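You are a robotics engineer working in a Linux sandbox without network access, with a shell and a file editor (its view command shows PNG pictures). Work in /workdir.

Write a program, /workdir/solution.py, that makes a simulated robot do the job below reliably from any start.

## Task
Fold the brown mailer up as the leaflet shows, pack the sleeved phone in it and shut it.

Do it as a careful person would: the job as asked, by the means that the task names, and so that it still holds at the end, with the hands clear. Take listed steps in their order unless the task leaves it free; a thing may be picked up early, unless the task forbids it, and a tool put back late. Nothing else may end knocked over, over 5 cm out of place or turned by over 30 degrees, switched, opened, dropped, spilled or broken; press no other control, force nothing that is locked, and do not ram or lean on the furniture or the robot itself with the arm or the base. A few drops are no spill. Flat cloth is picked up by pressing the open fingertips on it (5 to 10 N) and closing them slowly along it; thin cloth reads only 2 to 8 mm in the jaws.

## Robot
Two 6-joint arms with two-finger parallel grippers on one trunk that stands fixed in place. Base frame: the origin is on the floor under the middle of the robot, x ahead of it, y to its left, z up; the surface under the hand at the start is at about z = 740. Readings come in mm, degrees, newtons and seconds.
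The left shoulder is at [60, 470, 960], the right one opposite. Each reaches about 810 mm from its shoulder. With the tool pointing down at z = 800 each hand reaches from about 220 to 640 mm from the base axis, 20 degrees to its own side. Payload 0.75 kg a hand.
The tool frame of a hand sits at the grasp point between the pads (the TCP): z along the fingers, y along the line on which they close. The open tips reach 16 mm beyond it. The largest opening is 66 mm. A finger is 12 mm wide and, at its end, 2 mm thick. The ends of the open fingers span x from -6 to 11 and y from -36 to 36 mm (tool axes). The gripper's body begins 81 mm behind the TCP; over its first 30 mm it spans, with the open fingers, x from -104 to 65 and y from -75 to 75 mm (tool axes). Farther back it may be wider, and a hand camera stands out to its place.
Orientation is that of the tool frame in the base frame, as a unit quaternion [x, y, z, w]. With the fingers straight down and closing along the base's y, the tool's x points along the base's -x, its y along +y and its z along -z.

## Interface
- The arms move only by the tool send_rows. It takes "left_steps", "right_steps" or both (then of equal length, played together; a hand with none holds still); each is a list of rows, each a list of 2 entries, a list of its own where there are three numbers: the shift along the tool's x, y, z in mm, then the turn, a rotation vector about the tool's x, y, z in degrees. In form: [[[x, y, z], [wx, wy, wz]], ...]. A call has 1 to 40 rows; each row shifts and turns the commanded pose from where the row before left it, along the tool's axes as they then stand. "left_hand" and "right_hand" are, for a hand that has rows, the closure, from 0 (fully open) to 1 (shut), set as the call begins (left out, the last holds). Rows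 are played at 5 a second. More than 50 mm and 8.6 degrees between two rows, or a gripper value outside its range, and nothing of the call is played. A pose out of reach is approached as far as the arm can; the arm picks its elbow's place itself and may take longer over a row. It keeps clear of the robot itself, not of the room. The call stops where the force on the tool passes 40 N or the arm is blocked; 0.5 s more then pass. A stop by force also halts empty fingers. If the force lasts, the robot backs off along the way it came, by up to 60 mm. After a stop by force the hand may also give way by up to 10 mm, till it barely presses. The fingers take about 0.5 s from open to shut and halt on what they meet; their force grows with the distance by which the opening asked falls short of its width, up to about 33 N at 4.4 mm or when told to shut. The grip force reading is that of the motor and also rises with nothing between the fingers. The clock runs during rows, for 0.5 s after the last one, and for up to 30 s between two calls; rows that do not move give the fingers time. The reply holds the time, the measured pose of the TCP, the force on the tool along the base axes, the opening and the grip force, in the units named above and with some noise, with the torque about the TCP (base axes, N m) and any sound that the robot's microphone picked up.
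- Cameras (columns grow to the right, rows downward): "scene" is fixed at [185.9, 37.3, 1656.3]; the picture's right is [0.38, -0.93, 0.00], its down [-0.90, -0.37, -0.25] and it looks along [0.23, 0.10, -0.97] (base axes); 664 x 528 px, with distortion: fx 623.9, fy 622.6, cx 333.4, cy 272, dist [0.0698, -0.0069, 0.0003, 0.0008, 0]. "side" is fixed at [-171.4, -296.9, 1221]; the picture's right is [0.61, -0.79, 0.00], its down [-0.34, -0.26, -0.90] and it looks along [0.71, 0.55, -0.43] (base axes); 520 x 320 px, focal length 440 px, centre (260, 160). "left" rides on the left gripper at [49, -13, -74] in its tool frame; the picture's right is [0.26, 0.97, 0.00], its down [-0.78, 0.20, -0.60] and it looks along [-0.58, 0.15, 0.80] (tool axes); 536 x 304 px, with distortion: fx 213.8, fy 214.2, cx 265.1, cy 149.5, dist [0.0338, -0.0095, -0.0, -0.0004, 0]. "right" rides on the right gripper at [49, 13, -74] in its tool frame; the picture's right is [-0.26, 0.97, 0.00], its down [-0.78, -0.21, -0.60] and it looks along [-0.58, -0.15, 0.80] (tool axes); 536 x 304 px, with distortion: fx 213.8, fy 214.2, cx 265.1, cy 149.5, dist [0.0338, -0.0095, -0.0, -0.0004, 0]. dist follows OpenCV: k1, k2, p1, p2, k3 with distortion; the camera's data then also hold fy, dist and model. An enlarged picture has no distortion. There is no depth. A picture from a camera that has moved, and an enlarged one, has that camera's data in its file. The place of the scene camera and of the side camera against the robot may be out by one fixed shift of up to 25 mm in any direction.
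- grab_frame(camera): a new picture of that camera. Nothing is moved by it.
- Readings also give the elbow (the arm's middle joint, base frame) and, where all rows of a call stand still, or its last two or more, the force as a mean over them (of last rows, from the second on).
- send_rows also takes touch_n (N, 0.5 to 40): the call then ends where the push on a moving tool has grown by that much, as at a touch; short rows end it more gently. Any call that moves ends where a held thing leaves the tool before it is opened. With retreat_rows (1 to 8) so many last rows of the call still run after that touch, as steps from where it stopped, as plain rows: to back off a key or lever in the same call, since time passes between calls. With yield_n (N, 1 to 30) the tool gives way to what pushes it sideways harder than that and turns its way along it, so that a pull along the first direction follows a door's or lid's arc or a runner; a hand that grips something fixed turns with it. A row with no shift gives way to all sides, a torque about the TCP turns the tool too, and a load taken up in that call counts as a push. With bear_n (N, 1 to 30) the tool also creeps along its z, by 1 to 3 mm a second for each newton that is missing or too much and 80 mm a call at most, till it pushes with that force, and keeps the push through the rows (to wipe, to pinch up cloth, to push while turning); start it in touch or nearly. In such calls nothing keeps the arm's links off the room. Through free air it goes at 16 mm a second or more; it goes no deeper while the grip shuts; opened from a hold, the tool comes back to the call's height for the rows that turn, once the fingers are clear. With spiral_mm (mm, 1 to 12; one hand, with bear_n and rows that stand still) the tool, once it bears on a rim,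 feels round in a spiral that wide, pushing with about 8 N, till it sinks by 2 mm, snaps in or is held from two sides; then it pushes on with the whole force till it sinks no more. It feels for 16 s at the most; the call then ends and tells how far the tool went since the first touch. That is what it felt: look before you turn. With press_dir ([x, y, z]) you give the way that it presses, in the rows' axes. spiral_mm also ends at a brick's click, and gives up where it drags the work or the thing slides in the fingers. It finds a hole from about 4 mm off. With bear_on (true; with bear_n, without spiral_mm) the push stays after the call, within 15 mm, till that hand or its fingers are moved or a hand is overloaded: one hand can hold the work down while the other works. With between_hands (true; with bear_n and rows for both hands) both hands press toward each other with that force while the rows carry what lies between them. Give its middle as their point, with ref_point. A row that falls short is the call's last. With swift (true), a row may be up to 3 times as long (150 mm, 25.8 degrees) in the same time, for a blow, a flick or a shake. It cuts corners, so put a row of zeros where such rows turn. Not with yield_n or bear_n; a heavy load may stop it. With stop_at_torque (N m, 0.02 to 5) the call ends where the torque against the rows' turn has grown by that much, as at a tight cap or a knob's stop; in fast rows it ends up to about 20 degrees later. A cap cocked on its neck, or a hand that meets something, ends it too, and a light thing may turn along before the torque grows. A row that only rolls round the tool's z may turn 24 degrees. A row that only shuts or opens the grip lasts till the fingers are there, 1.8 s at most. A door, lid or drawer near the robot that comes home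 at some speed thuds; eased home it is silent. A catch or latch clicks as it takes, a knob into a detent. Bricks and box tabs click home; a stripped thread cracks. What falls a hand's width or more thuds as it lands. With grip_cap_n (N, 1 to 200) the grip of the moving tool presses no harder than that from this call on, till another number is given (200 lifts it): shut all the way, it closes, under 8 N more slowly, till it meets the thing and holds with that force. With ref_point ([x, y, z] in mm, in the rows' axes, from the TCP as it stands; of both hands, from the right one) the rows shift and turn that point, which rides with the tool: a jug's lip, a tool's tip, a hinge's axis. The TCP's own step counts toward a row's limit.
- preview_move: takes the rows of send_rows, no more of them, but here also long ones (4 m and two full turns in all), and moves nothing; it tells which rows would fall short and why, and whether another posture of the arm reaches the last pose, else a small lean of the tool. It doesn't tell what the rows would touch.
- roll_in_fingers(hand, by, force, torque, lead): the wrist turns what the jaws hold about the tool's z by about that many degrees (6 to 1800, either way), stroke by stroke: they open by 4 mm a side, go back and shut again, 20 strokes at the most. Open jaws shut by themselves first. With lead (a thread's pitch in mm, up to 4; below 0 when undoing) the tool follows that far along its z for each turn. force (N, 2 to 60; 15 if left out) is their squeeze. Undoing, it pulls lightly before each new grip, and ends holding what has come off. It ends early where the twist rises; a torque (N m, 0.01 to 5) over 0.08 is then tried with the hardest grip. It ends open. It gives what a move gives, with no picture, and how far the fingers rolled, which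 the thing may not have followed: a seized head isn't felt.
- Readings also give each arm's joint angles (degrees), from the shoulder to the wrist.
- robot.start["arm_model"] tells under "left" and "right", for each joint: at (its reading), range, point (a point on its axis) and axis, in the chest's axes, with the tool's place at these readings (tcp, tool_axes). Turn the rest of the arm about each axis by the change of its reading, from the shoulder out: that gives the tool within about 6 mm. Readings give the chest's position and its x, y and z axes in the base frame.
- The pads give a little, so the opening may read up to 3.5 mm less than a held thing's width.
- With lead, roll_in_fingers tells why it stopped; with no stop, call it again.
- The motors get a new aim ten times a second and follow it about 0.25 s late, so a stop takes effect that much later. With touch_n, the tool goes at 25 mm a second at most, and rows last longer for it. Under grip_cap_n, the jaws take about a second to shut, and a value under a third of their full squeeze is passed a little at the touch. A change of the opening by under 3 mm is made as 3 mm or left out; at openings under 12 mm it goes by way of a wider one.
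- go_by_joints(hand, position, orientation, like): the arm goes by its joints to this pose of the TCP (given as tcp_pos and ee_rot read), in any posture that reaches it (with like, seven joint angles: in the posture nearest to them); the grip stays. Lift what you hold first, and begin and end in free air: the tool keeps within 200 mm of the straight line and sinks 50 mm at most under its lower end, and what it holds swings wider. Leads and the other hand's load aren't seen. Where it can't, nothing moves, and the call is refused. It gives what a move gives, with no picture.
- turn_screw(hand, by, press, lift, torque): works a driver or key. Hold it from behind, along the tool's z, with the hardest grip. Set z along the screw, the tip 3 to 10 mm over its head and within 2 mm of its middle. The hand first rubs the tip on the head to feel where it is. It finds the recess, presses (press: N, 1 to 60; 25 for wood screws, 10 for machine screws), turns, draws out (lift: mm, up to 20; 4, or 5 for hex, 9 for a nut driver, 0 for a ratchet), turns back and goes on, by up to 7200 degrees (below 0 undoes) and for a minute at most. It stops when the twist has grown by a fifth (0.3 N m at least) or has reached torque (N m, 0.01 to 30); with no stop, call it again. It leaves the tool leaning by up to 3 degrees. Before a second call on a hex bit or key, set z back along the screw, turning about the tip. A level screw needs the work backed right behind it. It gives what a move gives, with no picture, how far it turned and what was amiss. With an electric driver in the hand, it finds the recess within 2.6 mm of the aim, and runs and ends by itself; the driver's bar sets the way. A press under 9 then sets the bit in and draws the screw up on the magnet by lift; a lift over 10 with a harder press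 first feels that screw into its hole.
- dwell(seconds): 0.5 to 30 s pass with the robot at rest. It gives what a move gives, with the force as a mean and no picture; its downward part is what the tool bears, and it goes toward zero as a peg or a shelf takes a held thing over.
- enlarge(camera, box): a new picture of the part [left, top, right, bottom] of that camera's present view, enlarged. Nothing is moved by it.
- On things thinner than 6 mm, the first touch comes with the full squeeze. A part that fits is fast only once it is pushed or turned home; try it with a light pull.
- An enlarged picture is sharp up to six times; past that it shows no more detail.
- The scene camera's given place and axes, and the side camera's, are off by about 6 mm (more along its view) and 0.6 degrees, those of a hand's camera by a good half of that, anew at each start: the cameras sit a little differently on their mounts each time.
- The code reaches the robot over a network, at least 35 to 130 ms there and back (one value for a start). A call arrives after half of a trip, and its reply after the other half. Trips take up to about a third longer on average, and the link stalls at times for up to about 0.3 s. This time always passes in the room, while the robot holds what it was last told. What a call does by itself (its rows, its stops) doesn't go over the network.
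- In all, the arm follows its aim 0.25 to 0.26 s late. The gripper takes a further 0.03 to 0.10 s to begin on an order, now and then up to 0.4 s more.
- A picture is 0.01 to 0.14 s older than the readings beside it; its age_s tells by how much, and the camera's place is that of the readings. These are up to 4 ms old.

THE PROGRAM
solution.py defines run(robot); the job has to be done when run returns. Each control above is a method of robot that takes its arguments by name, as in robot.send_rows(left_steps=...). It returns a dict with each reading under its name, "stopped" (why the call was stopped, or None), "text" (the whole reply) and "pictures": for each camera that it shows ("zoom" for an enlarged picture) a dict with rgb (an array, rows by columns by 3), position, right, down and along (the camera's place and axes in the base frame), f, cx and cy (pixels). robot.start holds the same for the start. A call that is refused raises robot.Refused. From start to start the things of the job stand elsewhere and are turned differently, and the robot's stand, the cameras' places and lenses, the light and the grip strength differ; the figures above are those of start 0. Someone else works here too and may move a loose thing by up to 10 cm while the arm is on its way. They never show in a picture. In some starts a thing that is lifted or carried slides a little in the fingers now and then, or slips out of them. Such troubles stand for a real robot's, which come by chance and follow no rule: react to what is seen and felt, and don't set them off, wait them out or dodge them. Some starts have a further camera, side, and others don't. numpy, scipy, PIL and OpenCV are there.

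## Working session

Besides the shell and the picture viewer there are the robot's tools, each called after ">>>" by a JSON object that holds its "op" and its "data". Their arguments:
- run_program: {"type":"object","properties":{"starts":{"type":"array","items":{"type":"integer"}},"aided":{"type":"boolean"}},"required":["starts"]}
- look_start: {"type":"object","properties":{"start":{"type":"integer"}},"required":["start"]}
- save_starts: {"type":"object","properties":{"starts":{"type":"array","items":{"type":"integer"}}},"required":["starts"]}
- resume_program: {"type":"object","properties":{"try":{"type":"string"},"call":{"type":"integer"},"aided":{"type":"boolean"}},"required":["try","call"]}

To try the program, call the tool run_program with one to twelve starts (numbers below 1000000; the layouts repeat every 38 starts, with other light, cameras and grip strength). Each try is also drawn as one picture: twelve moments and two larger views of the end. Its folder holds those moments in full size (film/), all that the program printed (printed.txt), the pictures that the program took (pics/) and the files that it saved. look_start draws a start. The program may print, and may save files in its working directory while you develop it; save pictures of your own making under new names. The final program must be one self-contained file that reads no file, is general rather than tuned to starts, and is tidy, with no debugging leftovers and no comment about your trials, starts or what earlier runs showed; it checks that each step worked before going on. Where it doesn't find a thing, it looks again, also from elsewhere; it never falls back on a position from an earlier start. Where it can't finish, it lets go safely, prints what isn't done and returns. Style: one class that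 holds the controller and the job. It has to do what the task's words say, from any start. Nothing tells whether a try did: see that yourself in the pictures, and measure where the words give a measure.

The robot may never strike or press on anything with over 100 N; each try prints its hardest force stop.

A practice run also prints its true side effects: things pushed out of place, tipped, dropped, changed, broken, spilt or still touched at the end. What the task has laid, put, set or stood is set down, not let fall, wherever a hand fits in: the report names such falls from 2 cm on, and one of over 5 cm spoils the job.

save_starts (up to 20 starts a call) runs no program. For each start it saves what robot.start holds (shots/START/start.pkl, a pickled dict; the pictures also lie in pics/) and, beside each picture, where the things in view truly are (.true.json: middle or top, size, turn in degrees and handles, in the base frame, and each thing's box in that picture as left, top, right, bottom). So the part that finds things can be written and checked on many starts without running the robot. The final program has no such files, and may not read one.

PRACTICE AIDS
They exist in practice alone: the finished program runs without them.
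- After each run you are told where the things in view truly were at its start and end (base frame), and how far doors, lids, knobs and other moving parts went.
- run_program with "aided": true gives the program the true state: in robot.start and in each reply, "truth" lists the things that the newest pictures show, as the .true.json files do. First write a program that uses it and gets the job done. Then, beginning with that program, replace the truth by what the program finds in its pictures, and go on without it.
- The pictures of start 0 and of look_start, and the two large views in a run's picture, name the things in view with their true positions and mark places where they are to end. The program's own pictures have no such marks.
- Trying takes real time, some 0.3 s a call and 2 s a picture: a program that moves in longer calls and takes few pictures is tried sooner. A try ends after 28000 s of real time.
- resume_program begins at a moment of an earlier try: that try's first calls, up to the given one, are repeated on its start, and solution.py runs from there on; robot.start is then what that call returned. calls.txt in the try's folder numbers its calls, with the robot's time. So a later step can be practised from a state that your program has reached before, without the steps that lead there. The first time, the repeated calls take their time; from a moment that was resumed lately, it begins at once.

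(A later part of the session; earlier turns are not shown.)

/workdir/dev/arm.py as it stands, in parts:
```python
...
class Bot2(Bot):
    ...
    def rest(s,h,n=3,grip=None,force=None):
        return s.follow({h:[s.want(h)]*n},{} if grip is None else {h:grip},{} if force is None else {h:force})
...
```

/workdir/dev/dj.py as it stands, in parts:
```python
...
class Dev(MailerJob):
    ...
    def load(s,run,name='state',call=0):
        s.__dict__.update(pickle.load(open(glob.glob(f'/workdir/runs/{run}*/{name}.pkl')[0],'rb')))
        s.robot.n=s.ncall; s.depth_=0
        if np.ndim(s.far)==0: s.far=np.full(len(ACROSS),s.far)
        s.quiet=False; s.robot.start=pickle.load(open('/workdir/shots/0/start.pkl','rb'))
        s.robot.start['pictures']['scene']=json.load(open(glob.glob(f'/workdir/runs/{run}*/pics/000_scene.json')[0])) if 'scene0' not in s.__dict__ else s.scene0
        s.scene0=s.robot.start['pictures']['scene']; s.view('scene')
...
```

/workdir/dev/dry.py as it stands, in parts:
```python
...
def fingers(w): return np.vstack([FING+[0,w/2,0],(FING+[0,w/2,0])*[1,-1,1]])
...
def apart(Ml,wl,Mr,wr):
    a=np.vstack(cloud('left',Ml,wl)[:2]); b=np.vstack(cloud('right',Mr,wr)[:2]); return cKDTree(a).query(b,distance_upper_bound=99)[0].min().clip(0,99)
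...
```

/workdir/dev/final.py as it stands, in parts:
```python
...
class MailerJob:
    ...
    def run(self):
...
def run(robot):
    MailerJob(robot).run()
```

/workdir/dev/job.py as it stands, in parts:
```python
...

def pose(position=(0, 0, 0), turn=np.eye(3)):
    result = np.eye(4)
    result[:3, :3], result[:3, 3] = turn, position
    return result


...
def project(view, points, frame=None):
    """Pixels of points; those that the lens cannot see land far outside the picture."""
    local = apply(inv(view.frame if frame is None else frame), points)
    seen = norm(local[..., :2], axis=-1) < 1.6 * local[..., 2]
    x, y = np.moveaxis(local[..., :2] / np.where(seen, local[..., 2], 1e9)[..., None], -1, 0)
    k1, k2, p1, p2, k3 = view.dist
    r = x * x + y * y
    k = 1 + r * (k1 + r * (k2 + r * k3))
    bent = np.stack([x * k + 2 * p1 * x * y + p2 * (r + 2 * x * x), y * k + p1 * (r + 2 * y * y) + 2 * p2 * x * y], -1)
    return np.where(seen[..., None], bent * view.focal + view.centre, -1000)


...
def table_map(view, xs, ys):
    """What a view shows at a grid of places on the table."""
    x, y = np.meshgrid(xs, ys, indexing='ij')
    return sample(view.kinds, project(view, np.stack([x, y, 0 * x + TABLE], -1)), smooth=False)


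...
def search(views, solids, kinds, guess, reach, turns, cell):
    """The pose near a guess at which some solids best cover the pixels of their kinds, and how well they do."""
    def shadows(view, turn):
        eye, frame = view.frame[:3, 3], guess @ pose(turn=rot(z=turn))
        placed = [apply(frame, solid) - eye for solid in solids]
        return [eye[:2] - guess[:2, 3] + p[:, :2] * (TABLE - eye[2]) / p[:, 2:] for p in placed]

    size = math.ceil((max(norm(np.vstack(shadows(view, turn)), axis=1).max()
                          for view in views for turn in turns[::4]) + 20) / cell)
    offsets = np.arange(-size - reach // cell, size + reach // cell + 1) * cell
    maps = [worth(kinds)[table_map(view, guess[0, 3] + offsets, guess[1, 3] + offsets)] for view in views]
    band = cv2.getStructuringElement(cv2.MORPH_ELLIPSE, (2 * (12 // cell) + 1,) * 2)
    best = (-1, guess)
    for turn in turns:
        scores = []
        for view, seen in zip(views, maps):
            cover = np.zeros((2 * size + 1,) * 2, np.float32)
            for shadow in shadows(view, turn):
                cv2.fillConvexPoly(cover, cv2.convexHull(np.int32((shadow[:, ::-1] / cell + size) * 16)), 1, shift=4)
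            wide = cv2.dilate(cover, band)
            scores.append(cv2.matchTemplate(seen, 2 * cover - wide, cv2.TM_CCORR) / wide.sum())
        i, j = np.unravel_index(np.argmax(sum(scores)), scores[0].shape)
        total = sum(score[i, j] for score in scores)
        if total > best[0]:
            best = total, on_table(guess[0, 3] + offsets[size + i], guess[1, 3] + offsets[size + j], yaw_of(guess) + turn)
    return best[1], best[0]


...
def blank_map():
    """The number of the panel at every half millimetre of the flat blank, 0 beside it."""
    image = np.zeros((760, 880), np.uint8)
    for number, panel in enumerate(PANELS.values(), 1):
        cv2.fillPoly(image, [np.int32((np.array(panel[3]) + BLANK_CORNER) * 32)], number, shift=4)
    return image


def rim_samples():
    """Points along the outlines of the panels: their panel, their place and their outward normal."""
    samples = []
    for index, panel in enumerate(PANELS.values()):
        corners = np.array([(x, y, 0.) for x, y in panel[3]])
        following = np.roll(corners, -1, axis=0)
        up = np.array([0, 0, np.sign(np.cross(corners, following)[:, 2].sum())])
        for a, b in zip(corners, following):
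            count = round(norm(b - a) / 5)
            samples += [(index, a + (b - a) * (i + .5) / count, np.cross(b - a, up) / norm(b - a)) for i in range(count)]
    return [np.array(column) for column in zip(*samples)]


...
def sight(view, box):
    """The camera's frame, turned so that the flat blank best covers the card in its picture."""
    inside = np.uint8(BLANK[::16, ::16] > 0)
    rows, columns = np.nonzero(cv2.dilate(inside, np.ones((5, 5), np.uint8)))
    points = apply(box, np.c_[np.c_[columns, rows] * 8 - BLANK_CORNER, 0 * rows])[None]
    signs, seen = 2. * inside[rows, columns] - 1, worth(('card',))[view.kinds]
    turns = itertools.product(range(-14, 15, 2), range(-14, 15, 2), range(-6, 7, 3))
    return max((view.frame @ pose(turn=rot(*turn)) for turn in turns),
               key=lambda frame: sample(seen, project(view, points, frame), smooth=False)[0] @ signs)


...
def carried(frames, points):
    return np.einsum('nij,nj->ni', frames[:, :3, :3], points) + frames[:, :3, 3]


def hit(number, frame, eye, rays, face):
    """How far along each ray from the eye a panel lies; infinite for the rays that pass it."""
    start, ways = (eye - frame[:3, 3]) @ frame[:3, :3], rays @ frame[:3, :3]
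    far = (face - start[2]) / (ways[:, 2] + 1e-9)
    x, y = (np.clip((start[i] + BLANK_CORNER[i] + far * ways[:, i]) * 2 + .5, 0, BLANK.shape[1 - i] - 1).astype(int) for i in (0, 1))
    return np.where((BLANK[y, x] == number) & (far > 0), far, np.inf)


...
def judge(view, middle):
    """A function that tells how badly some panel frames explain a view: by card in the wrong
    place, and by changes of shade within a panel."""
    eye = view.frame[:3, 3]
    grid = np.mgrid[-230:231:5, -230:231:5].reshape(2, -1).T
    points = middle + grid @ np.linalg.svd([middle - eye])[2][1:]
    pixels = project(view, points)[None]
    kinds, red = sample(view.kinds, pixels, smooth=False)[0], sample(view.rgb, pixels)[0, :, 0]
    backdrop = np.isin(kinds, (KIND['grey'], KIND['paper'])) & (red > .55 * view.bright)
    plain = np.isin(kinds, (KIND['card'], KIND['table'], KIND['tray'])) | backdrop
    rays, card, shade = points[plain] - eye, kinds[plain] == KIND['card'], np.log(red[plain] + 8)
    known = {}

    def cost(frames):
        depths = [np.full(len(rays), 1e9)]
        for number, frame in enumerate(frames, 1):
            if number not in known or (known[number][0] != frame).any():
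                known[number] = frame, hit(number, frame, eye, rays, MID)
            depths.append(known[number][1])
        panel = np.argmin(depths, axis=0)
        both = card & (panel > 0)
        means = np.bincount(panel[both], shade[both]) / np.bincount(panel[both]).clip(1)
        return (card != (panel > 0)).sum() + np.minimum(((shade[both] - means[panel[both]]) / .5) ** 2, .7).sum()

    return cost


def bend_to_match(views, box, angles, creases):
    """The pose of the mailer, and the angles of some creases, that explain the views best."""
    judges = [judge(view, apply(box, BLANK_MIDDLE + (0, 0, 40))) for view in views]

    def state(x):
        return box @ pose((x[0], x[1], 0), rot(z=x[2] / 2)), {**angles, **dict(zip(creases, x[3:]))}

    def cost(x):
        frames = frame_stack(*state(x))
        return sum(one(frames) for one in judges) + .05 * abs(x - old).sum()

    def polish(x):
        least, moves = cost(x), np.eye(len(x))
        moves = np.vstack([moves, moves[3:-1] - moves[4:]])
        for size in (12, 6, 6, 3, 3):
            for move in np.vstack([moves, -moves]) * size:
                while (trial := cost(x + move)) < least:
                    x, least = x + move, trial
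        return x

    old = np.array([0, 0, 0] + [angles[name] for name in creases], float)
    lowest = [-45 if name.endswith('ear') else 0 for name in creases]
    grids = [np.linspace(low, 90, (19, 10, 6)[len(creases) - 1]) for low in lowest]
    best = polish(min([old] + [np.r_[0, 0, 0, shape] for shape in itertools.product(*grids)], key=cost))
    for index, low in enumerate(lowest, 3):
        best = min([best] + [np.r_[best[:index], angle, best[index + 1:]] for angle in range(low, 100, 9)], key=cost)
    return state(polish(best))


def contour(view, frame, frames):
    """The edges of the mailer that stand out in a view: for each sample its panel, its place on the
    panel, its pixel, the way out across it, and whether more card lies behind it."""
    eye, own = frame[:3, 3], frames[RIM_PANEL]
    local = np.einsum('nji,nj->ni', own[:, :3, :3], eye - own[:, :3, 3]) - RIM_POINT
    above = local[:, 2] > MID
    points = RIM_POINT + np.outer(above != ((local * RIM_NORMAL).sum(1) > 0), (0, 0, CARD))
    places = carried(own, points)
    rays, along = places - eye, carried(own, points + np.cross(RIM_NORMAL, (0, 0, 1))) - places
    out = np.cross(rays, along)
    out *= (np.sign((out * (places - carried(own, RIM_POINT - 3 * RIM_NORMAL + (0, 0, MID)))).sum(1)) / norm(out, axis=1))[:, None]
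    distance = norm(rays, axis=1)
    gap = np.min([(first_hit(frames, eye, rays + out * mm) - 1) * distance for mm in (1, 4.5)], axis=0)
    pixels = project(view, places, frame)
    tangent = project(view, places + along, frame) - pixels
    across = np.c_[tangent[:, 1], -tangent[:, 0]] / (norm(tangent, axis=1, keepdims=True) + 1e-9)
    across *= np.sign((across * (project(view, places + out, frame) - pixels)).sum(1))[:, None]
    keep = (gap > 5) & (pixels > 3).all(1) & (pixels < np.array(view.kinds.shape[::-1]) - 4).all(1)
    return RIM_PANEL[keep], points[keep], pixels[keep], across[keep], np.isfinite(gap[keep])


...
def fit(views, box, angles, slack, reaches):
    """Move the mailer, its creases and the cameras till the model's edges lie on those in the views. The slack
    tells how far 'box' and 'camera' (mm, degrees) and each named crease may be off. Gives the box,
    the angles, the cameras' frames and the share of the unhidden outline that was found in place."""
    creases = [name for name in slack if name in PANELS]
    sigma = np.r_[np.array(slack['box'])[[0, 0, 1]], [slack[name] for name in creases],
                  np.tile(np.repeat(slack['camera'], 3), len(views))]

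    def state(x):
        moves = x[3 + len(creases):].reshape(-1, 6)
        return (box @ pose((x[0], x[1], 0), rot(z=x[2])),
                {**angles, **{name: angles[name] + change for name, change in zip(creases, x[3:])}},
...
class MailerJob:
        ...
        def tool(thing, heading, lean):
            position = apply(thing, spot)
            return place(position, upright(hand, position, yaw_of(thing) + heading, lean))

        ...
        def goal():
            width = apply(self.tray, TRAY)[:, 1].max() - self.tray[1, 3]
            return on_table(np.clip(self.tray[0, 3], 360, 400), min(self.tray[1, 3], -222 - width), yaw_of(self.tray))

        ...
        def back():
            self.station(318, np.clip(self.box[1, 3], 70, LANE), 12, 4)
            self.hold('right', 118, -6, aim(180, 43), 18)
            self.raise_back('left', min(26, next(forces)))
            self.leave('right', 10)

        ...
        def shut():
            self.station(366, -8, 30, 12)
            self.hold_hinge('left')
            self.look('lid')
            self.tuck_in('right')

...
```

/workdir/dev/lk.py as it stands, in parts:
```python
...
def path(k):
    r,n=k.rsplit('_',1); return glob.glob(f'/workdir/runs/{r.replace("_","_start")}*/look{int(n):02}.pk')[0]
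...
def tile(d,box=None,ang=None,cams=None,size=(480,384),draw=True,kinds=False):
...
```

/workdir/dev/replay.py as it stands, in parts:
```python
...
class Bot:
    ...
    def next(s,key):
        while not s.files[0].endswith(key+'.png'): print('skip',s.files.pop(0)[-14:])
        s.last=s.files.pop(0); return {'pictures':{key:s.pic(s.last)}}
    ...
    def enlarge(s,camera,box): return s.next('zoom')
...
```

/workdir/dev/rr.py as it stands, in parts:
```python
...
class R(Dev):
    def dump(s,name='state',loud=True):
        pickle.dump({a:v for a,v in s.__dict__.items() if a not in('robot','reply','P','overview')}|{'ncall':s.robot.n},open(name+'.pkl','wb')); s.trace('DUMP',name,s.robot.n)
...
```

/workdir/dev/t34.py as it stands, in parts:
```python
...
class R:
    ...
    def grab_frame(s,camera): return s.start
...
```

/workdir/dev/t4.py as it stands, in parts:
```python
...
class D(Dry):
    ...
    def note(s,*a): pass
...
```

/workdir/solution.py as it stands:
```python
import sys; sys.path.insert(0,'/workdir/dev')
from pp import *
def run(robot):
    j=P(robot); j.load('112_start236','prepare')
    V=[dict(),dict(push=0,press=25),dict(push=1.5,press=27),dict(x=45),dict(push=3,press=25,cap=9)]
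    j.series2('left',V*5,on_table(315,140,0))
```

View /workdir/dev/t35.png

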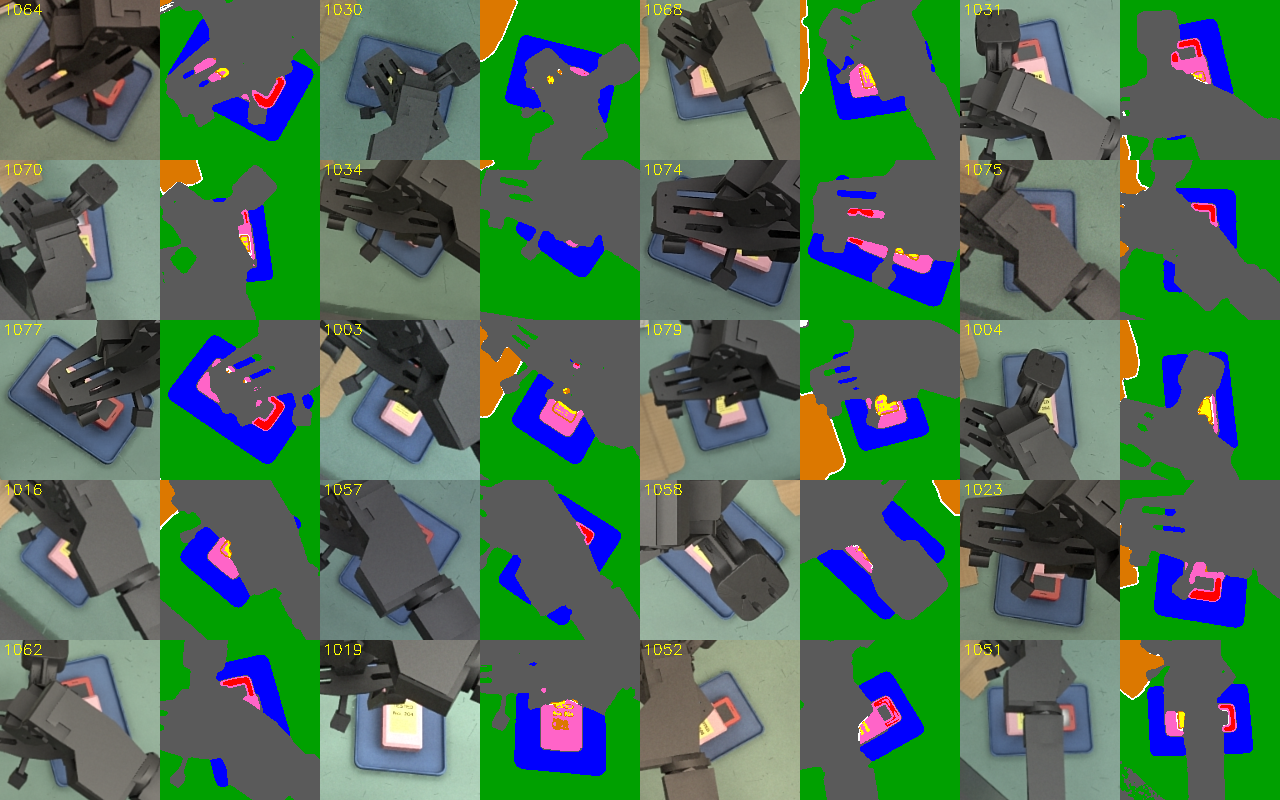

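```bash
cd /workdir/dev; cat build.py; cat > rq.py <<'E'
"""replay tapes through the built program, saving or comparing its calls: python3 rq.py save|check [runs]"""
import sys,os,glob,pickle,io,contextlib,numpy as np
sys.path.insert(0,'/workdir/dev')
import final
class End(BaseException): pass
class Tape:
    class Refused(Exception): pass
    def __init__(s,d): s.f=open(d+'/rec.pk','rb'); s.start=pickle.load(s.f); s.calls=[]
    def __getattr__(s,n):
        def g(**k):
            try: m,kw,r=pickle.load(s.f)
            except EOFError: raise End
            s.calls.append((n,k))
            if m!=n: raise End
            return r
        return g
def same(a,b):
    if a[0]!=b[0] or a[1].keys()!=b[1].keys(): return False
    return all(x==b[1][k] if isinstance(x,str) else np.shape(x)==np.shape(b[1][k]) and np.allclose(x,b[1][k],atol=2e-3) for k,x in a[1].items())
def one(d):
    t=Tape(d); out=io.StringIO()
    with contextlib.redirect_stdout(out), contextlib.suppress(End): final.run(t)
    if sys.argv[1]=='save': pickle.dump(t.calls,open(d+'/base.pk','wb')); return d[14:],len(t.calls),out.getvalue()[-60:]
    old=pickle.load(open(d+'/base.pk','rb')); bad=[i for i,(a,b) in enumerate(zip(old,t.calls)) if not same(a,b)]
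    return d[14:],len(old),len(t.calls),'differing',len(bad),bad[:5],out.getvalue()[-60:]
from multiprocessing import Pool
ds=[os.path.dirname(f) for p in sys.argv[2:] for f in sorted(glob.glob(f'/workdir/runs/{p}*/rec.pk'))]
for r in Pool(2).imap(one,ds): print(*r)
E
python3 build.py; ls ../runs/*/rec.pk; export OMP_NUM_THREADS=1 OPENBLAS_NUM_THREADS=1; time python3 rq.py save 112
```

```text
"""assemble src -> /workdir/solution.py (and a copy in dev/final.py)"""
import glob,re
t=''.join(open(f).read() for f in sorted(glob.glob('/workdir/src/[a-z]_*.py')))
t=re.sub(r'(?m)^ *self\.(dbg|note|dump)\(.*\n','',t)
t=re.sub(r'(?m)^ *self\.(share|still) = .*\n','',t)
assert not re.search(r'dbg|\.note|dump',t)
compile(t,'solution.py','exec')
for p in ('/workdir/solution.py','/workdir/dev/final.py'): open(p,'w').write(t)
print(len(t.split('\n')),'lines; long:',sum(len(l)>120 for l in t.split('\n')))
1736 lines; long: 31
../runs/108_start153/rec.pk
../runs/108_start161/rec.pk
../runs/108_start163/rec.pk
../runs/108_start223/rec.pk
../runs/112_start230/rec.pk
../runs/112_start231/rec.pk
../runs/112_start232/rec.pk
../runs/112_start233/rec.pk
../runs/112_start234/rec.pk
../runs/112_start235/rec.pk
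../runs/112_start236/rec.pk
../runs/112_start238/rec.pk
112_start230 987 The phone is packed and the mailer is shut.

112_start231 1046 eady: once more
The phone is packed and the mailer is shut.

112_start232 995 eady: once more
The phone is packed and the mailer is shut.

112_start233 1071 flap: once more
The phone is packed and the mailer is shut.

112_start234 1058 flap: once more
The phone is packed and the mailer is shut.

112_start235 1014 eady: once more
The phone is packed and the mailer is shut.

112_start236 94 oached as far as the arm can
lay the blank ready: once more

112_start238 906 y the blank ready: once more
lay the blank ready: once more

real	4m54.940s
user	8m39.516s
sys	0m6.598s
```

```bash
cd /workdir; cp -r src src_ctx16b; cat > src/a_base.py <<'E'
"""Fold the brown mailer, pack the sleeved phone in it and shut it.

The job follows the leaflet: front and back walls up, ears in, side walls up and rolled over till their tabs
click, phone in, wings and tuck flap bent, lid shut. Each crease is bent past its angle and held there, since
card springs back. After each step, a model of the mailer is fitted to new pictures; a step that has not worked
is done again.

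Lengths are in mm, angles in degrees and forces in N. A pose is a 4 x 4 matrix. The mailer's frame has its
origin under the middle of the base panel, x along its length and y toward the lid.
"""
import itertools
import math
import re
from contextlib import suppress
from types import SimpleNamespace

import cv2
import numpy as np
from numpy.linalg import inv, norm
from scipy.optimize import least_squares
from scipy.spatial.transform import Rotation


# ---------------------------------------------------------------- geometry

TABLE = 740.


def sin(angle):
    return np.sin(np.radians(angle))


def cos(angle):
    return np.cos(np.radians(angle))


def atan2(y, x):
    return math.degrees(math.atan2(y, x))


def wrap(angle):
    return (angle + 180) % 360 - 180


def rot(x=0., y=0., z=0.):
    """Rotation matrix of a rotation vector."""
    angle = math.sqrt(x * x + y * y + z * z)
    if angle < 1e-9:
        return np.eye(3)
    k = np.array([[0, -z, y], [z, 0, -x], [-y, x, 0]]) / angle
    return np.eye(3) + sin(angle) * k + (1 - cos(angle)) * k @ k


def rotvec(matrix):
    return np.degrees(Rotation.from_matrix(matrix).as_rotvec())


def pose(position=(0, 0, 0), turn=np.eye(3)):
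    result = np.eye(4)
    result[:3, :3], result[:3, 3] = turn, position
    return result


def apply(frame, points):
    return np.asarray(points, float) @ frame[:3, :3].T + frame[:3, 3]


def above(frame, height):
    return pose((0, 0, height)) @ frame


def on_table(x, y, yaw):
    return pose((x, y, TABLE), rot(z=yaw))


def yaw_of(frame):
    return atan2(frame[1, 0], frame[0, 0])


def near(frame, other, mm, degrees):
    return norm(frame[:2, 3] - other[:2, 3]) <= mm and abs(wrap(yaw_of(frame) - yaw_of(other))) <= degrees


def steps(first, last, size):
    """Evenly spaced values after `first` up to `last`, at most `size` apart."""
    return np.linspace(first, last, max(1, math.ceil(abs(last - first) / size)) + 1)[1:]


def between(start, end, mm=8, degrees=3):
    """Poses on the table that lead evenly from one to another, both included."""
    shift, turn = end[:2, 3] - start[:2, 3], wrap(yaw_of(end) - yaw_of(start))
    count = math.ceil(max(1, norm(shift) / mm, abs(turn) / degrees))
    return [on_table(*(start[:2, 3] + shift * t), yaw_of(start) + turn * t) for t in np.linspace(0, 1, count + 1)]


# ---------------------------------------------------------------- the arms

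HANDS = ('left', 'right')
SIDE = {'left': 1, 'right': -1}
OTHER = {'left': 'right', 'right': 'left'}
SHOULDER = {hand: np.array([60, 470 * SIDE[hand], 960]) for hand in HANDS}
UPPER_ARM, ELBOW_OFFSET, FOREARM, WRIST_TO_TCP = 300, 59.55, 300, 199.7
JOINT_RANGE = np.array([[-175, 175], [-104, 71], [2, 178], [-175, 175], [11, 126], [-175, 175]])
JOINT_STIFFNESS = np.radians([150, 265, 240, 70, 82, 50])   # N m per degree
OPEN = 66.                                                  # the largest opening
FULL_SQUEEZE = 200                                          # the value that lifts the cap on the grip force
TIP = np.array([3.5, 0, 16])                                # the point between the ends of the fingers
NO_FORCE = np.zeros(3)
CAMERA_MOUNT = {'left': pose((48.7, -12.85, -73.7), rot(-31.14, -23.96, 72.43)),
                'right': pose((48.7, 12.85, -73.7), rot(-25.67, -33.37, 100.79))}
# Outer corners of the gripper's rail and cameras, in the tool frame.
GRIPPER = np.array([(x, side * y, z) for side in (-1, 1) for x, y, z in (
    (-35, 75, -81), (25, 75, -81), (-104, 23, -89), (65, 25, -74), (22, 45, -64), (30, 30, -200))])
STAND_FRONT, STAND_TOP = 182, 845                           # the room that the robot's stand takes
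LANE = 130                                                  # both arms can work on the mailer so far to the left
ACROSS = np.arange(-400, 600, 2)                            # places across the table, from right to left
LEAFLET_LEAN = .5                                           # it leans back by at least so many mm for each mm up
# Azimuth, dip and roll of the left hand when it photographs the blank; the right hand mirrors them.
SURVEY = ((40, 80, 0), (50, 80, -70), (10, 65, 0), (60, 55, -50), (105, 55, -30), (90, 55, 40), (60, 60, 100))


class Trouble(Exception):
    """A step was stopped or cannot be made."""


def links(hand, q):
    """Frames of the six joints and of the tool, for joint angles q."""
    s = SIDE[hand]
    frames = [pose(SHOULDER[hand], rot(z=-s * q[0]))]
    for shift, turn in (((0, 0, 0), rot(y=q[1])), ((ELBOW_OFFSET, 0, UPPER_ARM), rot(y=q[2] - 90)),
                        ((FOREARM - 100, 0, 0), rot(x=-s * q[3])), ((100, 0, 0), rot(y=q[4])),
                        ((100, 0, 0), rot(x=-s * q[5])), ((WRIST_TO_TCP - 100, 0, 0), rot(y=90))):
        frames.append(frames[-1] @ pose(shift, turn))
    return frames


def tool_pose(hand, q):
    return links(hand, q)[-1]


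def joints_for(hand, target):
    """Joint angles for a tool pose, with the wrist bent downward."""
    s, upper = SIDE[hand], math.hypot(ELBOW_OFFSET, UPPER_ARM)
    wrist = target[:3, 3] - WRIST_TO_TCP * target[:3, 2] - SHOULDER[hand]
    out, far = math.hypot(*wrist[:2]), norm(wrist)
    spread = (upper ** 2 + far ** 2 - FOREARM ** 2) / (2 * upper * far)
    if spread > 1:
        raise Trouble(f'the {hand} hand cannot reach so far')
    up = atan2(wrist[2], out) + math.degrees(math.acos(spread))
    q1 = -s * atan2(wrist[1], wrist[0])
    q2 = 90 - up - atan2(ELBOW_OFFSET, UPPER_ARM)
    q3 = 90 - q2 - atan2(wrist[2] - upper * sin(up), out - upper * cos(up))
    r = (rot(z=-s * q1) @ rot(y=q2 + q3 - 90)).T @ target[:3, :3] @ rot(y=-90)
    q5 = math.degrees(math.acos(np.clip(r[0, 0], -1, 1)))
    return np.array([q1, q2, q3, -s * atan2(r[1, 0], -r[2, 0]), q5, -s * atan2(r[0, 1], r[0, 2])])


def leeway(q):
    """Distance of the nearest joint from the end of its range."""
    return min((q - JOINT_RANGE[:, 0]).min(), (JOINT_RANGE[:, 1] - q).min())


def overdrive(hand, q, heading, force, point):
    """How far to command each joint beyond q: to beat its sag, to beat its friction in the way that it is
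    heading (-1 to 1), and to push with a force at a point of the tool."""
    frames, s = links(hand, q), SIDE[hand]
    elbow, wrist = (math.hypot(*(frames[i][:2, 3] - frames[0][:2, 3])) / 1000 for i in (2, 4))
    sag = np.array([0, .21 + .25 * elbow + 2.3 * wrist, .21 + .37 * (wrist - elbow), 0, .02, 0])
    friction = np.array([.15, .61 + 1.84 * elbow + .2 * wrist, .41, .14, .17, .17])
    contact = apply(frames[-1], point)
    torque = [sign * np.cross(frame[:3, axis], contact - frame[:3, 3]) @ force / 1000
              for frame, axis, sign in zip(frames, (2, 1, 1, 0, 1, 0), (-s, 1, 1, -s, 1, -s))]
    return heading * friction - sag + torque / JOINT_STIFFNESS


def aim(azimuth, dip, roll=0.):
    """Tool axes with the fingers along an azimuth, dipped below level; at roll 0 the jaws are level."""
    return rot(z=azimuth) @ rot(y=dip - 90) @ np.diag([-1., 1, -1]) @ rot(z=roll)


def upright(hand, position, heading, lean):
    """Tool axes with the fingers down, leant so that they point away from the shoulder."""
    away = np.asarray(position[:2]) - SHOULDER[hand][:2]
    away = away * lean / norm(away)
    return rot(away[1], -away[0]) @ aim(heading, 90)


def leaning(x, y, heading):
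    """Tool axes with the fingers down and the wrist leant toward x and y by so many degrees."""
    return rot(-y, x) @ aim(heading, 90)


def place(position, axes, point=TIP):
    """Tool pose that brings a point of the tool to a position."""
    return pose(np.asarray(position, float) - axes @ point, axes)


def facing(position, target, roll):
    """Tool pose that has a target in the half of its camera's picture that the fingers leave free."""
    x, y, z = np.asarray(target) - position
    return place(position, aim(atan2(y, x), atan2(-z, math.hypot(x, y)), roll) @ rot(y=18))


def fingertip(finger, opening):
    """The end of the pad of one finger (+1 or -1 along the tool's y)."""
    return TIP + (0, finger * opening / 2, 0)


def touching(frame, spot, axes, finger=0, opening=0):
    """Tool pose that has one finger, or else the shut fingers, touch a panel's outer face at a spot."""
    halves = (0, finger) if finger else (-1, 1)
    corners = np.array([(x, half * thick, z) for xs, thick, z in (((-6, 6), 2, 0), ((-13.5, 9), 11, -22))
                        for x in xs for half in halves])
    depth = (corners @ axes.T @ frame[:3, 2]).max()
    return place(apply(frame, spot) - depth * frame[:3, 2], axes, fingertip(finger, opening))


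def line(start, end, mm, degrees):
    """Tool poses that take the fingertips straight from one pose to another."""
    turn = rotvec(end[:3, :3] @ start[:3, :3].T)
    first, last = apply(start, TIP), apply(end, TIP)
    count = max(1, math.ceil(norm(last - first) / mm - 1e-6), math.ceil(norm(turn) / degrees))
    return [place(first + (last - first) * t, rot(*turn * t) @ start[:3, :3]) for t in steps(0, count, 1) / count]


# ---------------------------------------------------------------- the mailer

CARD = 2.8                                                  # thickness of the card
MID = CARD / 2
HALF_LENGTH, HALF_WIDTH = 93.2, 54                          # of the base panel
WALL, TOP, INNER, LID, TUCK = 45, 6.9, 42.2, 104.5, 39      # widths of the panels, from crease to crease
INNER_CREASE = HALF_LENGTH + WALL + TOP                     # places of creases on the flat blank
LID_CREASE = HALF_WIDTH + WALL
TUCK_CREASE = LID_CREASE + LID
RIM = 47.6                                                  # height of a latched side wall
BLANK_MIDDLE = np.array([0, 43, 0])
END = {'left': -1, 'right': 1}                              # the end of the mailer's x that each hand works on
SIDE_FLAP = {hand: [f'{hand} {part}' for part in ('outer', 'top', 'inner')] for hand in HANDS}
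PRY_EFFORTS = ((20, 10.5), (25, 9.5), (17, 9))              # weight and squeeze to tip a flap up, taken in turn


def die_cut():
    """For each panel: its parent, a point on its crease, the crease's axis and its outline on the flat blank."""
    def both_ends(half):
        return half + [(-x, y) for x, y in half[::-1] if x]

    def both_sides(half):
        return half + [(x, -y) for x, y in half[::-1]]

    front = [(0, -88.3), (5.4, -89.7), (9.4, -93.6), (10.8, -99), (90, -99), (90, -54)]
    tuck = [(77.2, 203.5), (77.2, 220.5), (75.5, 229), (70.8, 236), (63.6, 240.8), (55.2, 242.5)]
    ear = [(90, 56.4), (135.5, 56.6), (139.2, 60.6), (139.2, 81), (114.3, 95.2), (90, 96.8)]
    inner = [(145.1, 51.2), (187.3, 48.3), (187.3, 38.5), (190.1, 36.7), (190.1, 19.5), (187.3, 17.7)]
    wing = [(82, 101.3), (87.7, 102.4), (93.7, 106), (99.6, 112.3), (105.6, 121), (111.5, 132.3),
            (117.5, 145.8), (117.5, 184.5), (82, 196.8)]
    panels = {'base': (None, None, None, both_ends([(93.2, -54), (93.2, 54)])),
              'front': ('base', (0, -HALF_WIDTH), (-1, 0), both_ends(front)),
              'back': ('base', (0, HALF_WIDTH), (1, 0), both_ends([(90, 54), (90, 99)])),
              'lid': ('back', (0, LID_CREASE), (1, 0), both_ends([(82, 99), (82, 203.5)])),
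              'tuck': ('lid', (0, TUCK_CREASE), (1, 0), both_ends(tuck))}
    for hand, s in END.items():
        for name, parent, crease, outline in (
                ('outer', 'base', HALF_LENGTH, both_sides([(93.2, 54), (98.5, 55.3), (138.2, 55.3)])),
                ('top', f'{hand} outer', HALF_LENGTH + WALL, both_sides([(138.2, 51.2), (145.1, 51.2)])),
                ('inner', f'{hand} top', INNER_CREASE, both_sides(inner)),
                ('front ear', 'front', 90, [(x, -y) for x, y in ear]),
                ('back ear', 'back', 90, ear),
                ('wing', 'lid', 82, wing)):
            panels[f'{hand} {name}'] = (parent, (s * crease, 0), (0, -s), [(s * x, y) for x, y in outline])
    return panels


PANELS = die_cut()


def panel_frames(box, angles):
    """Frames that carry each panel from the flat blank to its place, for the mailer's pose and its creases' angles."""
    frames = {'base': box}
    for name, (parent, crease, axis, _) in PANELS.items():
        if parent:
            turn = rot(axis[0] * angles.get(name, 0), axis[1] * angles.get(name, 0))
            pivot = np.array([*crease, MID])
            frames[name] = frames[parent] @ pose(pivot - turn @ pivot, turn)
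    return frames


def span(lengths, angles):
    """End of a chain of panels, as inward distance from its first crease and height."""
    slopes = np.cumsum(angles)
    return np.array([-np.dot(lengths, cos(slopes)), MID + np.dot(lengths, sin(slopes))])
E
cat > src/b_vision.py <<'E'


def blank_map():
    """The number of the panel at every half millimetre of the flat blank, 0 beside it."""
    image = np.zeros((760, 880), np.uint8)
    for number, panel in enumerate(PANELS.values(), 1):
        cv2.fillPoly(image, [np.int32((np.array(panel[3]) + BLANK_CORNER) * 32)], number, shift=4)
    return image


def outline_samples():
    """Points along the outlines of the panels: their panel, their place and their outward normal."""
    samples = []
    for index, panel in enumerate(PANELS.values()):
        corners = np.array([(x, y, 0.) for x, y in panel[3]])
        following = np.roll(corners, -1, axis=0)
        up = np.array([0, 0, np.sign(np.cross(corners, following)[:, 2].sum())])
        for a, b in zip(corners, following):
            count = round(norm(b - a) / 5)
            samples += [(index, a + (b - a) * (i + .5) / count, np.cross(b - a, up) / norm(b - a))
                        for i in range(count)]
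    return [np.array(column) for column in zip(*samples)]


BLANK_CORNER = np.array([220, 120])
BLANK = blank_map()
EDGE_PANEL, EDGE_POINT, EDGE_NORMAL = outline_samples()


def frame_stack(box, angles):
    return np.array(list(panel_frames(box, angles).values()))


def carried(frames, points):
    """Points, each moved by its own frame."""
    return np.einsum('nij,nj->ni', frames[:, :3, :3], points) + frames[:, :3, 3]


def mailer_solids(angles):
    """The corners of each panel, in the mailer's frame."""
    frames = panel_frames(np.eye(4), angles)
    return [apply(frames[name], [(x, y, MID) for x, y in panel[3]]) for name, panel in PANELS.items()]


def block(half_x, half_y, bottom, top):
    return np.array([(x, y, z) for x in (-half_x, half_x) for y in (-half_y, half_y) for z in (bottom, top)], float)


TRAY = block(65, 95, 0, 11)
PHONE = block(28, 63, 4, 28)


# ---------------------------------------------------------------- pictures

# The kinds of pixels, by their hues: the logarithms of red and of blue over green.
HUES = {'grey': (0, -.03), 'table': (-.19, -.14), 'card': (.21, -.32), 'paper': (.06, -.15), 'tray': (-.18, .24),
        'sleeve': (.27, -.02), 'phone': (.6, -.08), 'label': (.08, -.6), 'other': (-.5, .55)}
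KIND = {name: index for index, name in enumerate(HUES)}
PHONE_KINDS = ('sleeve', 'phone', 'label')


def is_kind(kinds, *names):
    return np.isin(kinds, [KIND[name] for name in names])


def square(size):
    return np.ones((size, size), np.uint8)


def camera_frame(picture):
    u, _, v = np.linalg.svd(np.c_[picture['right'], picture['down'], picture['along']])
    return pose(picture['position'], u @ v)


def make_view(picture, frame):
    """A picture with its camera, balanced in colour by the table, and the kind of each pixel."""
    rgb = cv2.GaussianBlur(picture['rgb'].astype(np.float32), (0, 0), .7) + 4
    hue = np.log(rgb[..., ::2] / rgb[..., 1:2])
    for _ in range(2):
        off = norm(hue - HUES['table'], axis=2) + (rgb[..., 1] <= 40)
        table = off <= max(.13, np.percentile(off, 4))
        cast = (np.median(hue[table], axis=0) - HUES['table']).astype(np.float32)
        hue -= cast
        rgb[..., ::2] /= np.exp(cast)
    kinds = np.uint8(np.argmin([((hue - np.float32(known)) ** 2).sum(2) for known in HUES.values()], axis=0))
    bright = np.median(rgb[table, 1])
    kinds[(rgb.max(2) < 25) | is_kind(kinds, 'paper') & (rgb[..., 1] < .75 * bright)] = KIND['grey']
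    # Glare next to pink is a washed-out part of the sleeve.
    pink, glare = is_kind(kinds, 'sleeve', 'phone'), (picture['rgb'][..., 0] > 235) & ~is_kind(kinds, 'card')
    count, patches = cv2.connectedComponents(cv2.dilate(np.uint8(glare | pink), square(3)))
    kinds[glare & (np.bincount(patches[pink], minlength=count) > 30)[patches]] = KIND['sleeve']
    return SimpleNamespace(rgb=rgb, kinds=kinds, bright=bright, frame=frame, dist=picture.get('dist', np.zeros(5)),
                           centre=np.array([picture['cx'], picture['cy']]) - .5,
                           focal=np.array([picture['f'], picture.get('fy', picture['f'])]))


def project(view, points, frame=None):
    """Pixels of points; those that the lens cannot see land far outside the picture."""
    local = apply(inv(view.frame if frame is None else frame), points)
    seen = norm(local[..., :2], axis=-1) < 1.6 * local[..., 2]
    x, y = np.moveaxis(local[..., :2] / np.where(seen, local[..., 2], 1e9)[..., None], -1, 0)
    k1, k2, p1, p2, k3 = view.dist
    r = x * x + y * y
    k = 1 + r * (k1 + r * (k2 + r * k3))
    bent = np.stack([x * k + 2 * p1 * x * y + p2 * (r + 2 * x * x), y * k + p1 * (r + 2 * y * y) + 2 * p2 * x * y], -1)
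    return np.where(seen[..., None], bent * view.focal + view.centre, -1000)


def sample(image, pixels, smooth=True):
    return cv2.remap(image, pixels.astype(np.float32), None, cv2.INTER_LINEAR if smooth else cv2.INTER_NEAREST)


def table_map(view, xs, ys):
    """What a view shows at a grid of places on the table."""
    x, y = np.meshgrid(xs, ys, indexing='ij')
    return sample(view.kinds, project(view, np.stack([x, y, 0 * x + TABLE], -1)), smooth=False)


def worth(kinds):
    """For each kind of pixel, whether it speaks for a thing of some kinds, against it, or may be hiding it."""
    return np.array([1 if name in kinds else 0 if name in ('grey', 'paper') else -1 for name in HUES], np.float32)


def search(view, solids, kinds, guess, reach, turns, cell):
    """The pose near a guess at which some solids best cover the pixels of their kinds, and how well they do."""
    def shadows(turn):
        eye, frame = view.frame[:3, 3], guess @ pose(turn=rot(z=turn))
        placed = [apply(frame, solid) - eye for solid in solids]
        return [eye[:2] - guess[:2, 3] + p[:, :2] * (TABLE - eye[2]) / p[:, 2:] for p in placed]

    size = math.ceil((max(norm(np.vstack(shadows(turn)), axis=1).max() for turn in turns[::4]) + 20) / cell)
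    offsets = np.arange(-size - reach // cell, size + reach // cell + 1) * cell
    xs, ys = guess[0, 3] + offsets, guess[1, 3] + offsets
    seen = worth(kinds)[table_map(view, xs, ys)]
    band = cv2.getStructuringElement(cv2.MORPH_ELLIPSE, (2 * (12 // cell) + 1,) * 2)
    best, quality = guess, -1
    for turn in turns:
        cover = np.zeros((2 * size + 1,) * 2, np.float32)
        for shadow in shadows(turn):
            cv2.fillConvexPoly(cover, cv2.convexHull(np.int32((shadow[:, ::-1] / cell + size) * 16)), 1, shift=4)
        wide = cv2.dilate(cover, band)
        scores = cv2.matchTemplate(seen, 2 * cover - wide, cv2.TM_CCORR) / wide.sum()
        i, j = np.unravel_index(np.argmax(scores), scores.shape)
        if scores[i, j] > quality:
            best, quality = on_table(xs[size + i], ys[size + j], yaw_of(guess) + turn), scores[i, j]
    return best, quality


def sight(view, box):
    """The camera's frame, turned so that the flat blank best covers the card in its picture."""
    inside = np.uint8(BLANK[::16, ::16] > 0)
    rows, columns = np.nonzero(cv2.dilate(inside, square(5)))
    points = apply(box, np.c_[np.c_[columns, rows] * 8 - BLANK_CORNER, 0 * rows])[None]
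    signs, seen = 2. * inside[rows, columns] - 1, worth(('card',))[view.kinds]
    turns = itertools.product(range(-14, 15, 2), range(-14, 15, 2), range(-6, 7, 3))
    return max((view.frame @ pose(turn=rot(*turn)) for turn in turns),
               key=lambda frame: sample(seen, project(view, points, frame), smooth=False)[0] @ signs)


def hit(number, frame, eye, rays, face):
    """How far along each ray from the eye a panel lies; infinite for the rays that pass it."""
    start, ways = (eye - frame[:3, 3]) @ frame[:3, :3], rays @ frame[:3, :3]
    far = (face - start[2]) / (ways[:, 2] + 1e-9)
    cells = (start[:2] + BLANK_CORNER + far[:, None] * ways[:, :2]) * 2 + .5
    x, y = np.clip(cells, 0, np.array(BLANK.shape[::-1]) - 1).astype(int).T
    return np.where((BLANK[y, x] == number) & (far > 0), far, np.inf)


def first_hit(frames, eye, rays):
    hits = [hit(number, frame, eye, rays, face) for number, frame in enumerate(frames, 1) for face in (0, CARD)]
    return np.min(hits, axis=0)


def judge(view, middle):
    """A function that tells how badly some panel frames explain a view: by card in the wrong
    place, and by changes of shade within a panel."""
    eye = view.frame[:3, 3]
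    grid = np.mgrid[-230:231:5, -230:231:5].reshape(2, -1).T
    points = middle + grid @ np.linalg.svd([middle - eye])[2][1:]
    pixels = project(view, points)[None]
    kinds, red = sample(view.kinds, pixels, smooth=False)[0], sample(view.rgb, pixels)[0, :, 0]
    plain = is_kind(kinds, 'card', 'table', 'tray') | is_kind(kinds, 'grey', 'paper') & (red > .55 * view.bright)
    rays, card, shade = points[plain] - eye, is_kind(kinds[plain], 'card'), np.log(red[plain] + 8)
    known = {}

    def cost(frames):
        depths = [np.full(len(rays), 1e9)]
        for number, frame in enumerate(frames, 1):
            if number not in known or (known[number][0] != frame).any():
                known[number] = frame, hit(number, frame, eye, rays, MID)
            depths.append(known[number][1])
        panel = np.argmin(depths, axis=0)
        both = card & (panel > 0)
        means = np.bincount(panel[both], shade[both]) / np.bincount(panel[both]).clip(1)
        return (card != (panel > 0)).sum() + np.minimum(((shade[both] - means[panel[both]]) / .5) ** 2, .7).sum()

    return cost


def bend_to_match(views, box, angles, creases):
    """The pose of the mailer, and the angles of some creases, that explain the views best."""
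    def state(x):
        return box @ pose((x[0], x[1], 0), rot(z=x[2] / 2)), {**angles, **dict(zip(creases, x[3:]))}

    def cost(x):
        frames = frame_stack(*state(x))
        return sum(one(frames) for one in judges) + .05 * abs(x - old).sum()

    def polish(x):
        least, moves = cost(x), np.eye(len(x))
        moves = np.vstack([moves, moves[3:-1] - moves[4:]])
        for size in (12, 6, 6, 3, 3):
            for move in np.vstack([moves, -moves]) * size:
                while (trial := cost(x + move)) < least:
                    x, least = x + move, trial
        return x

    judges = [judge(view, apply(box, BLANK_MIDDLE + (0, 0, 40))) for view in views]
    old = np.array([0, 0, 0] + [angles[name] for name in creases], float)
    lowest = [-45 if name.endswith('ear') else 0 for name in creases]
    grids = [np.linspace(low, 90, (19, 10, 6)[len(creases) - 1]) for low in lowest]
    best = polish(min([old] + [np.r_[0, 0, 0, shape] for shape in itertools.product(*grids)], key=cost))
    for index, low in enumerate(lowest, 3):
        best = min([best] + [np.r_[best[:index], angle, best[index + 1:]] for angle in range(low, 100, 9)], key=cost)
    return state(polish(best))


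def contour(view, frame, frames):
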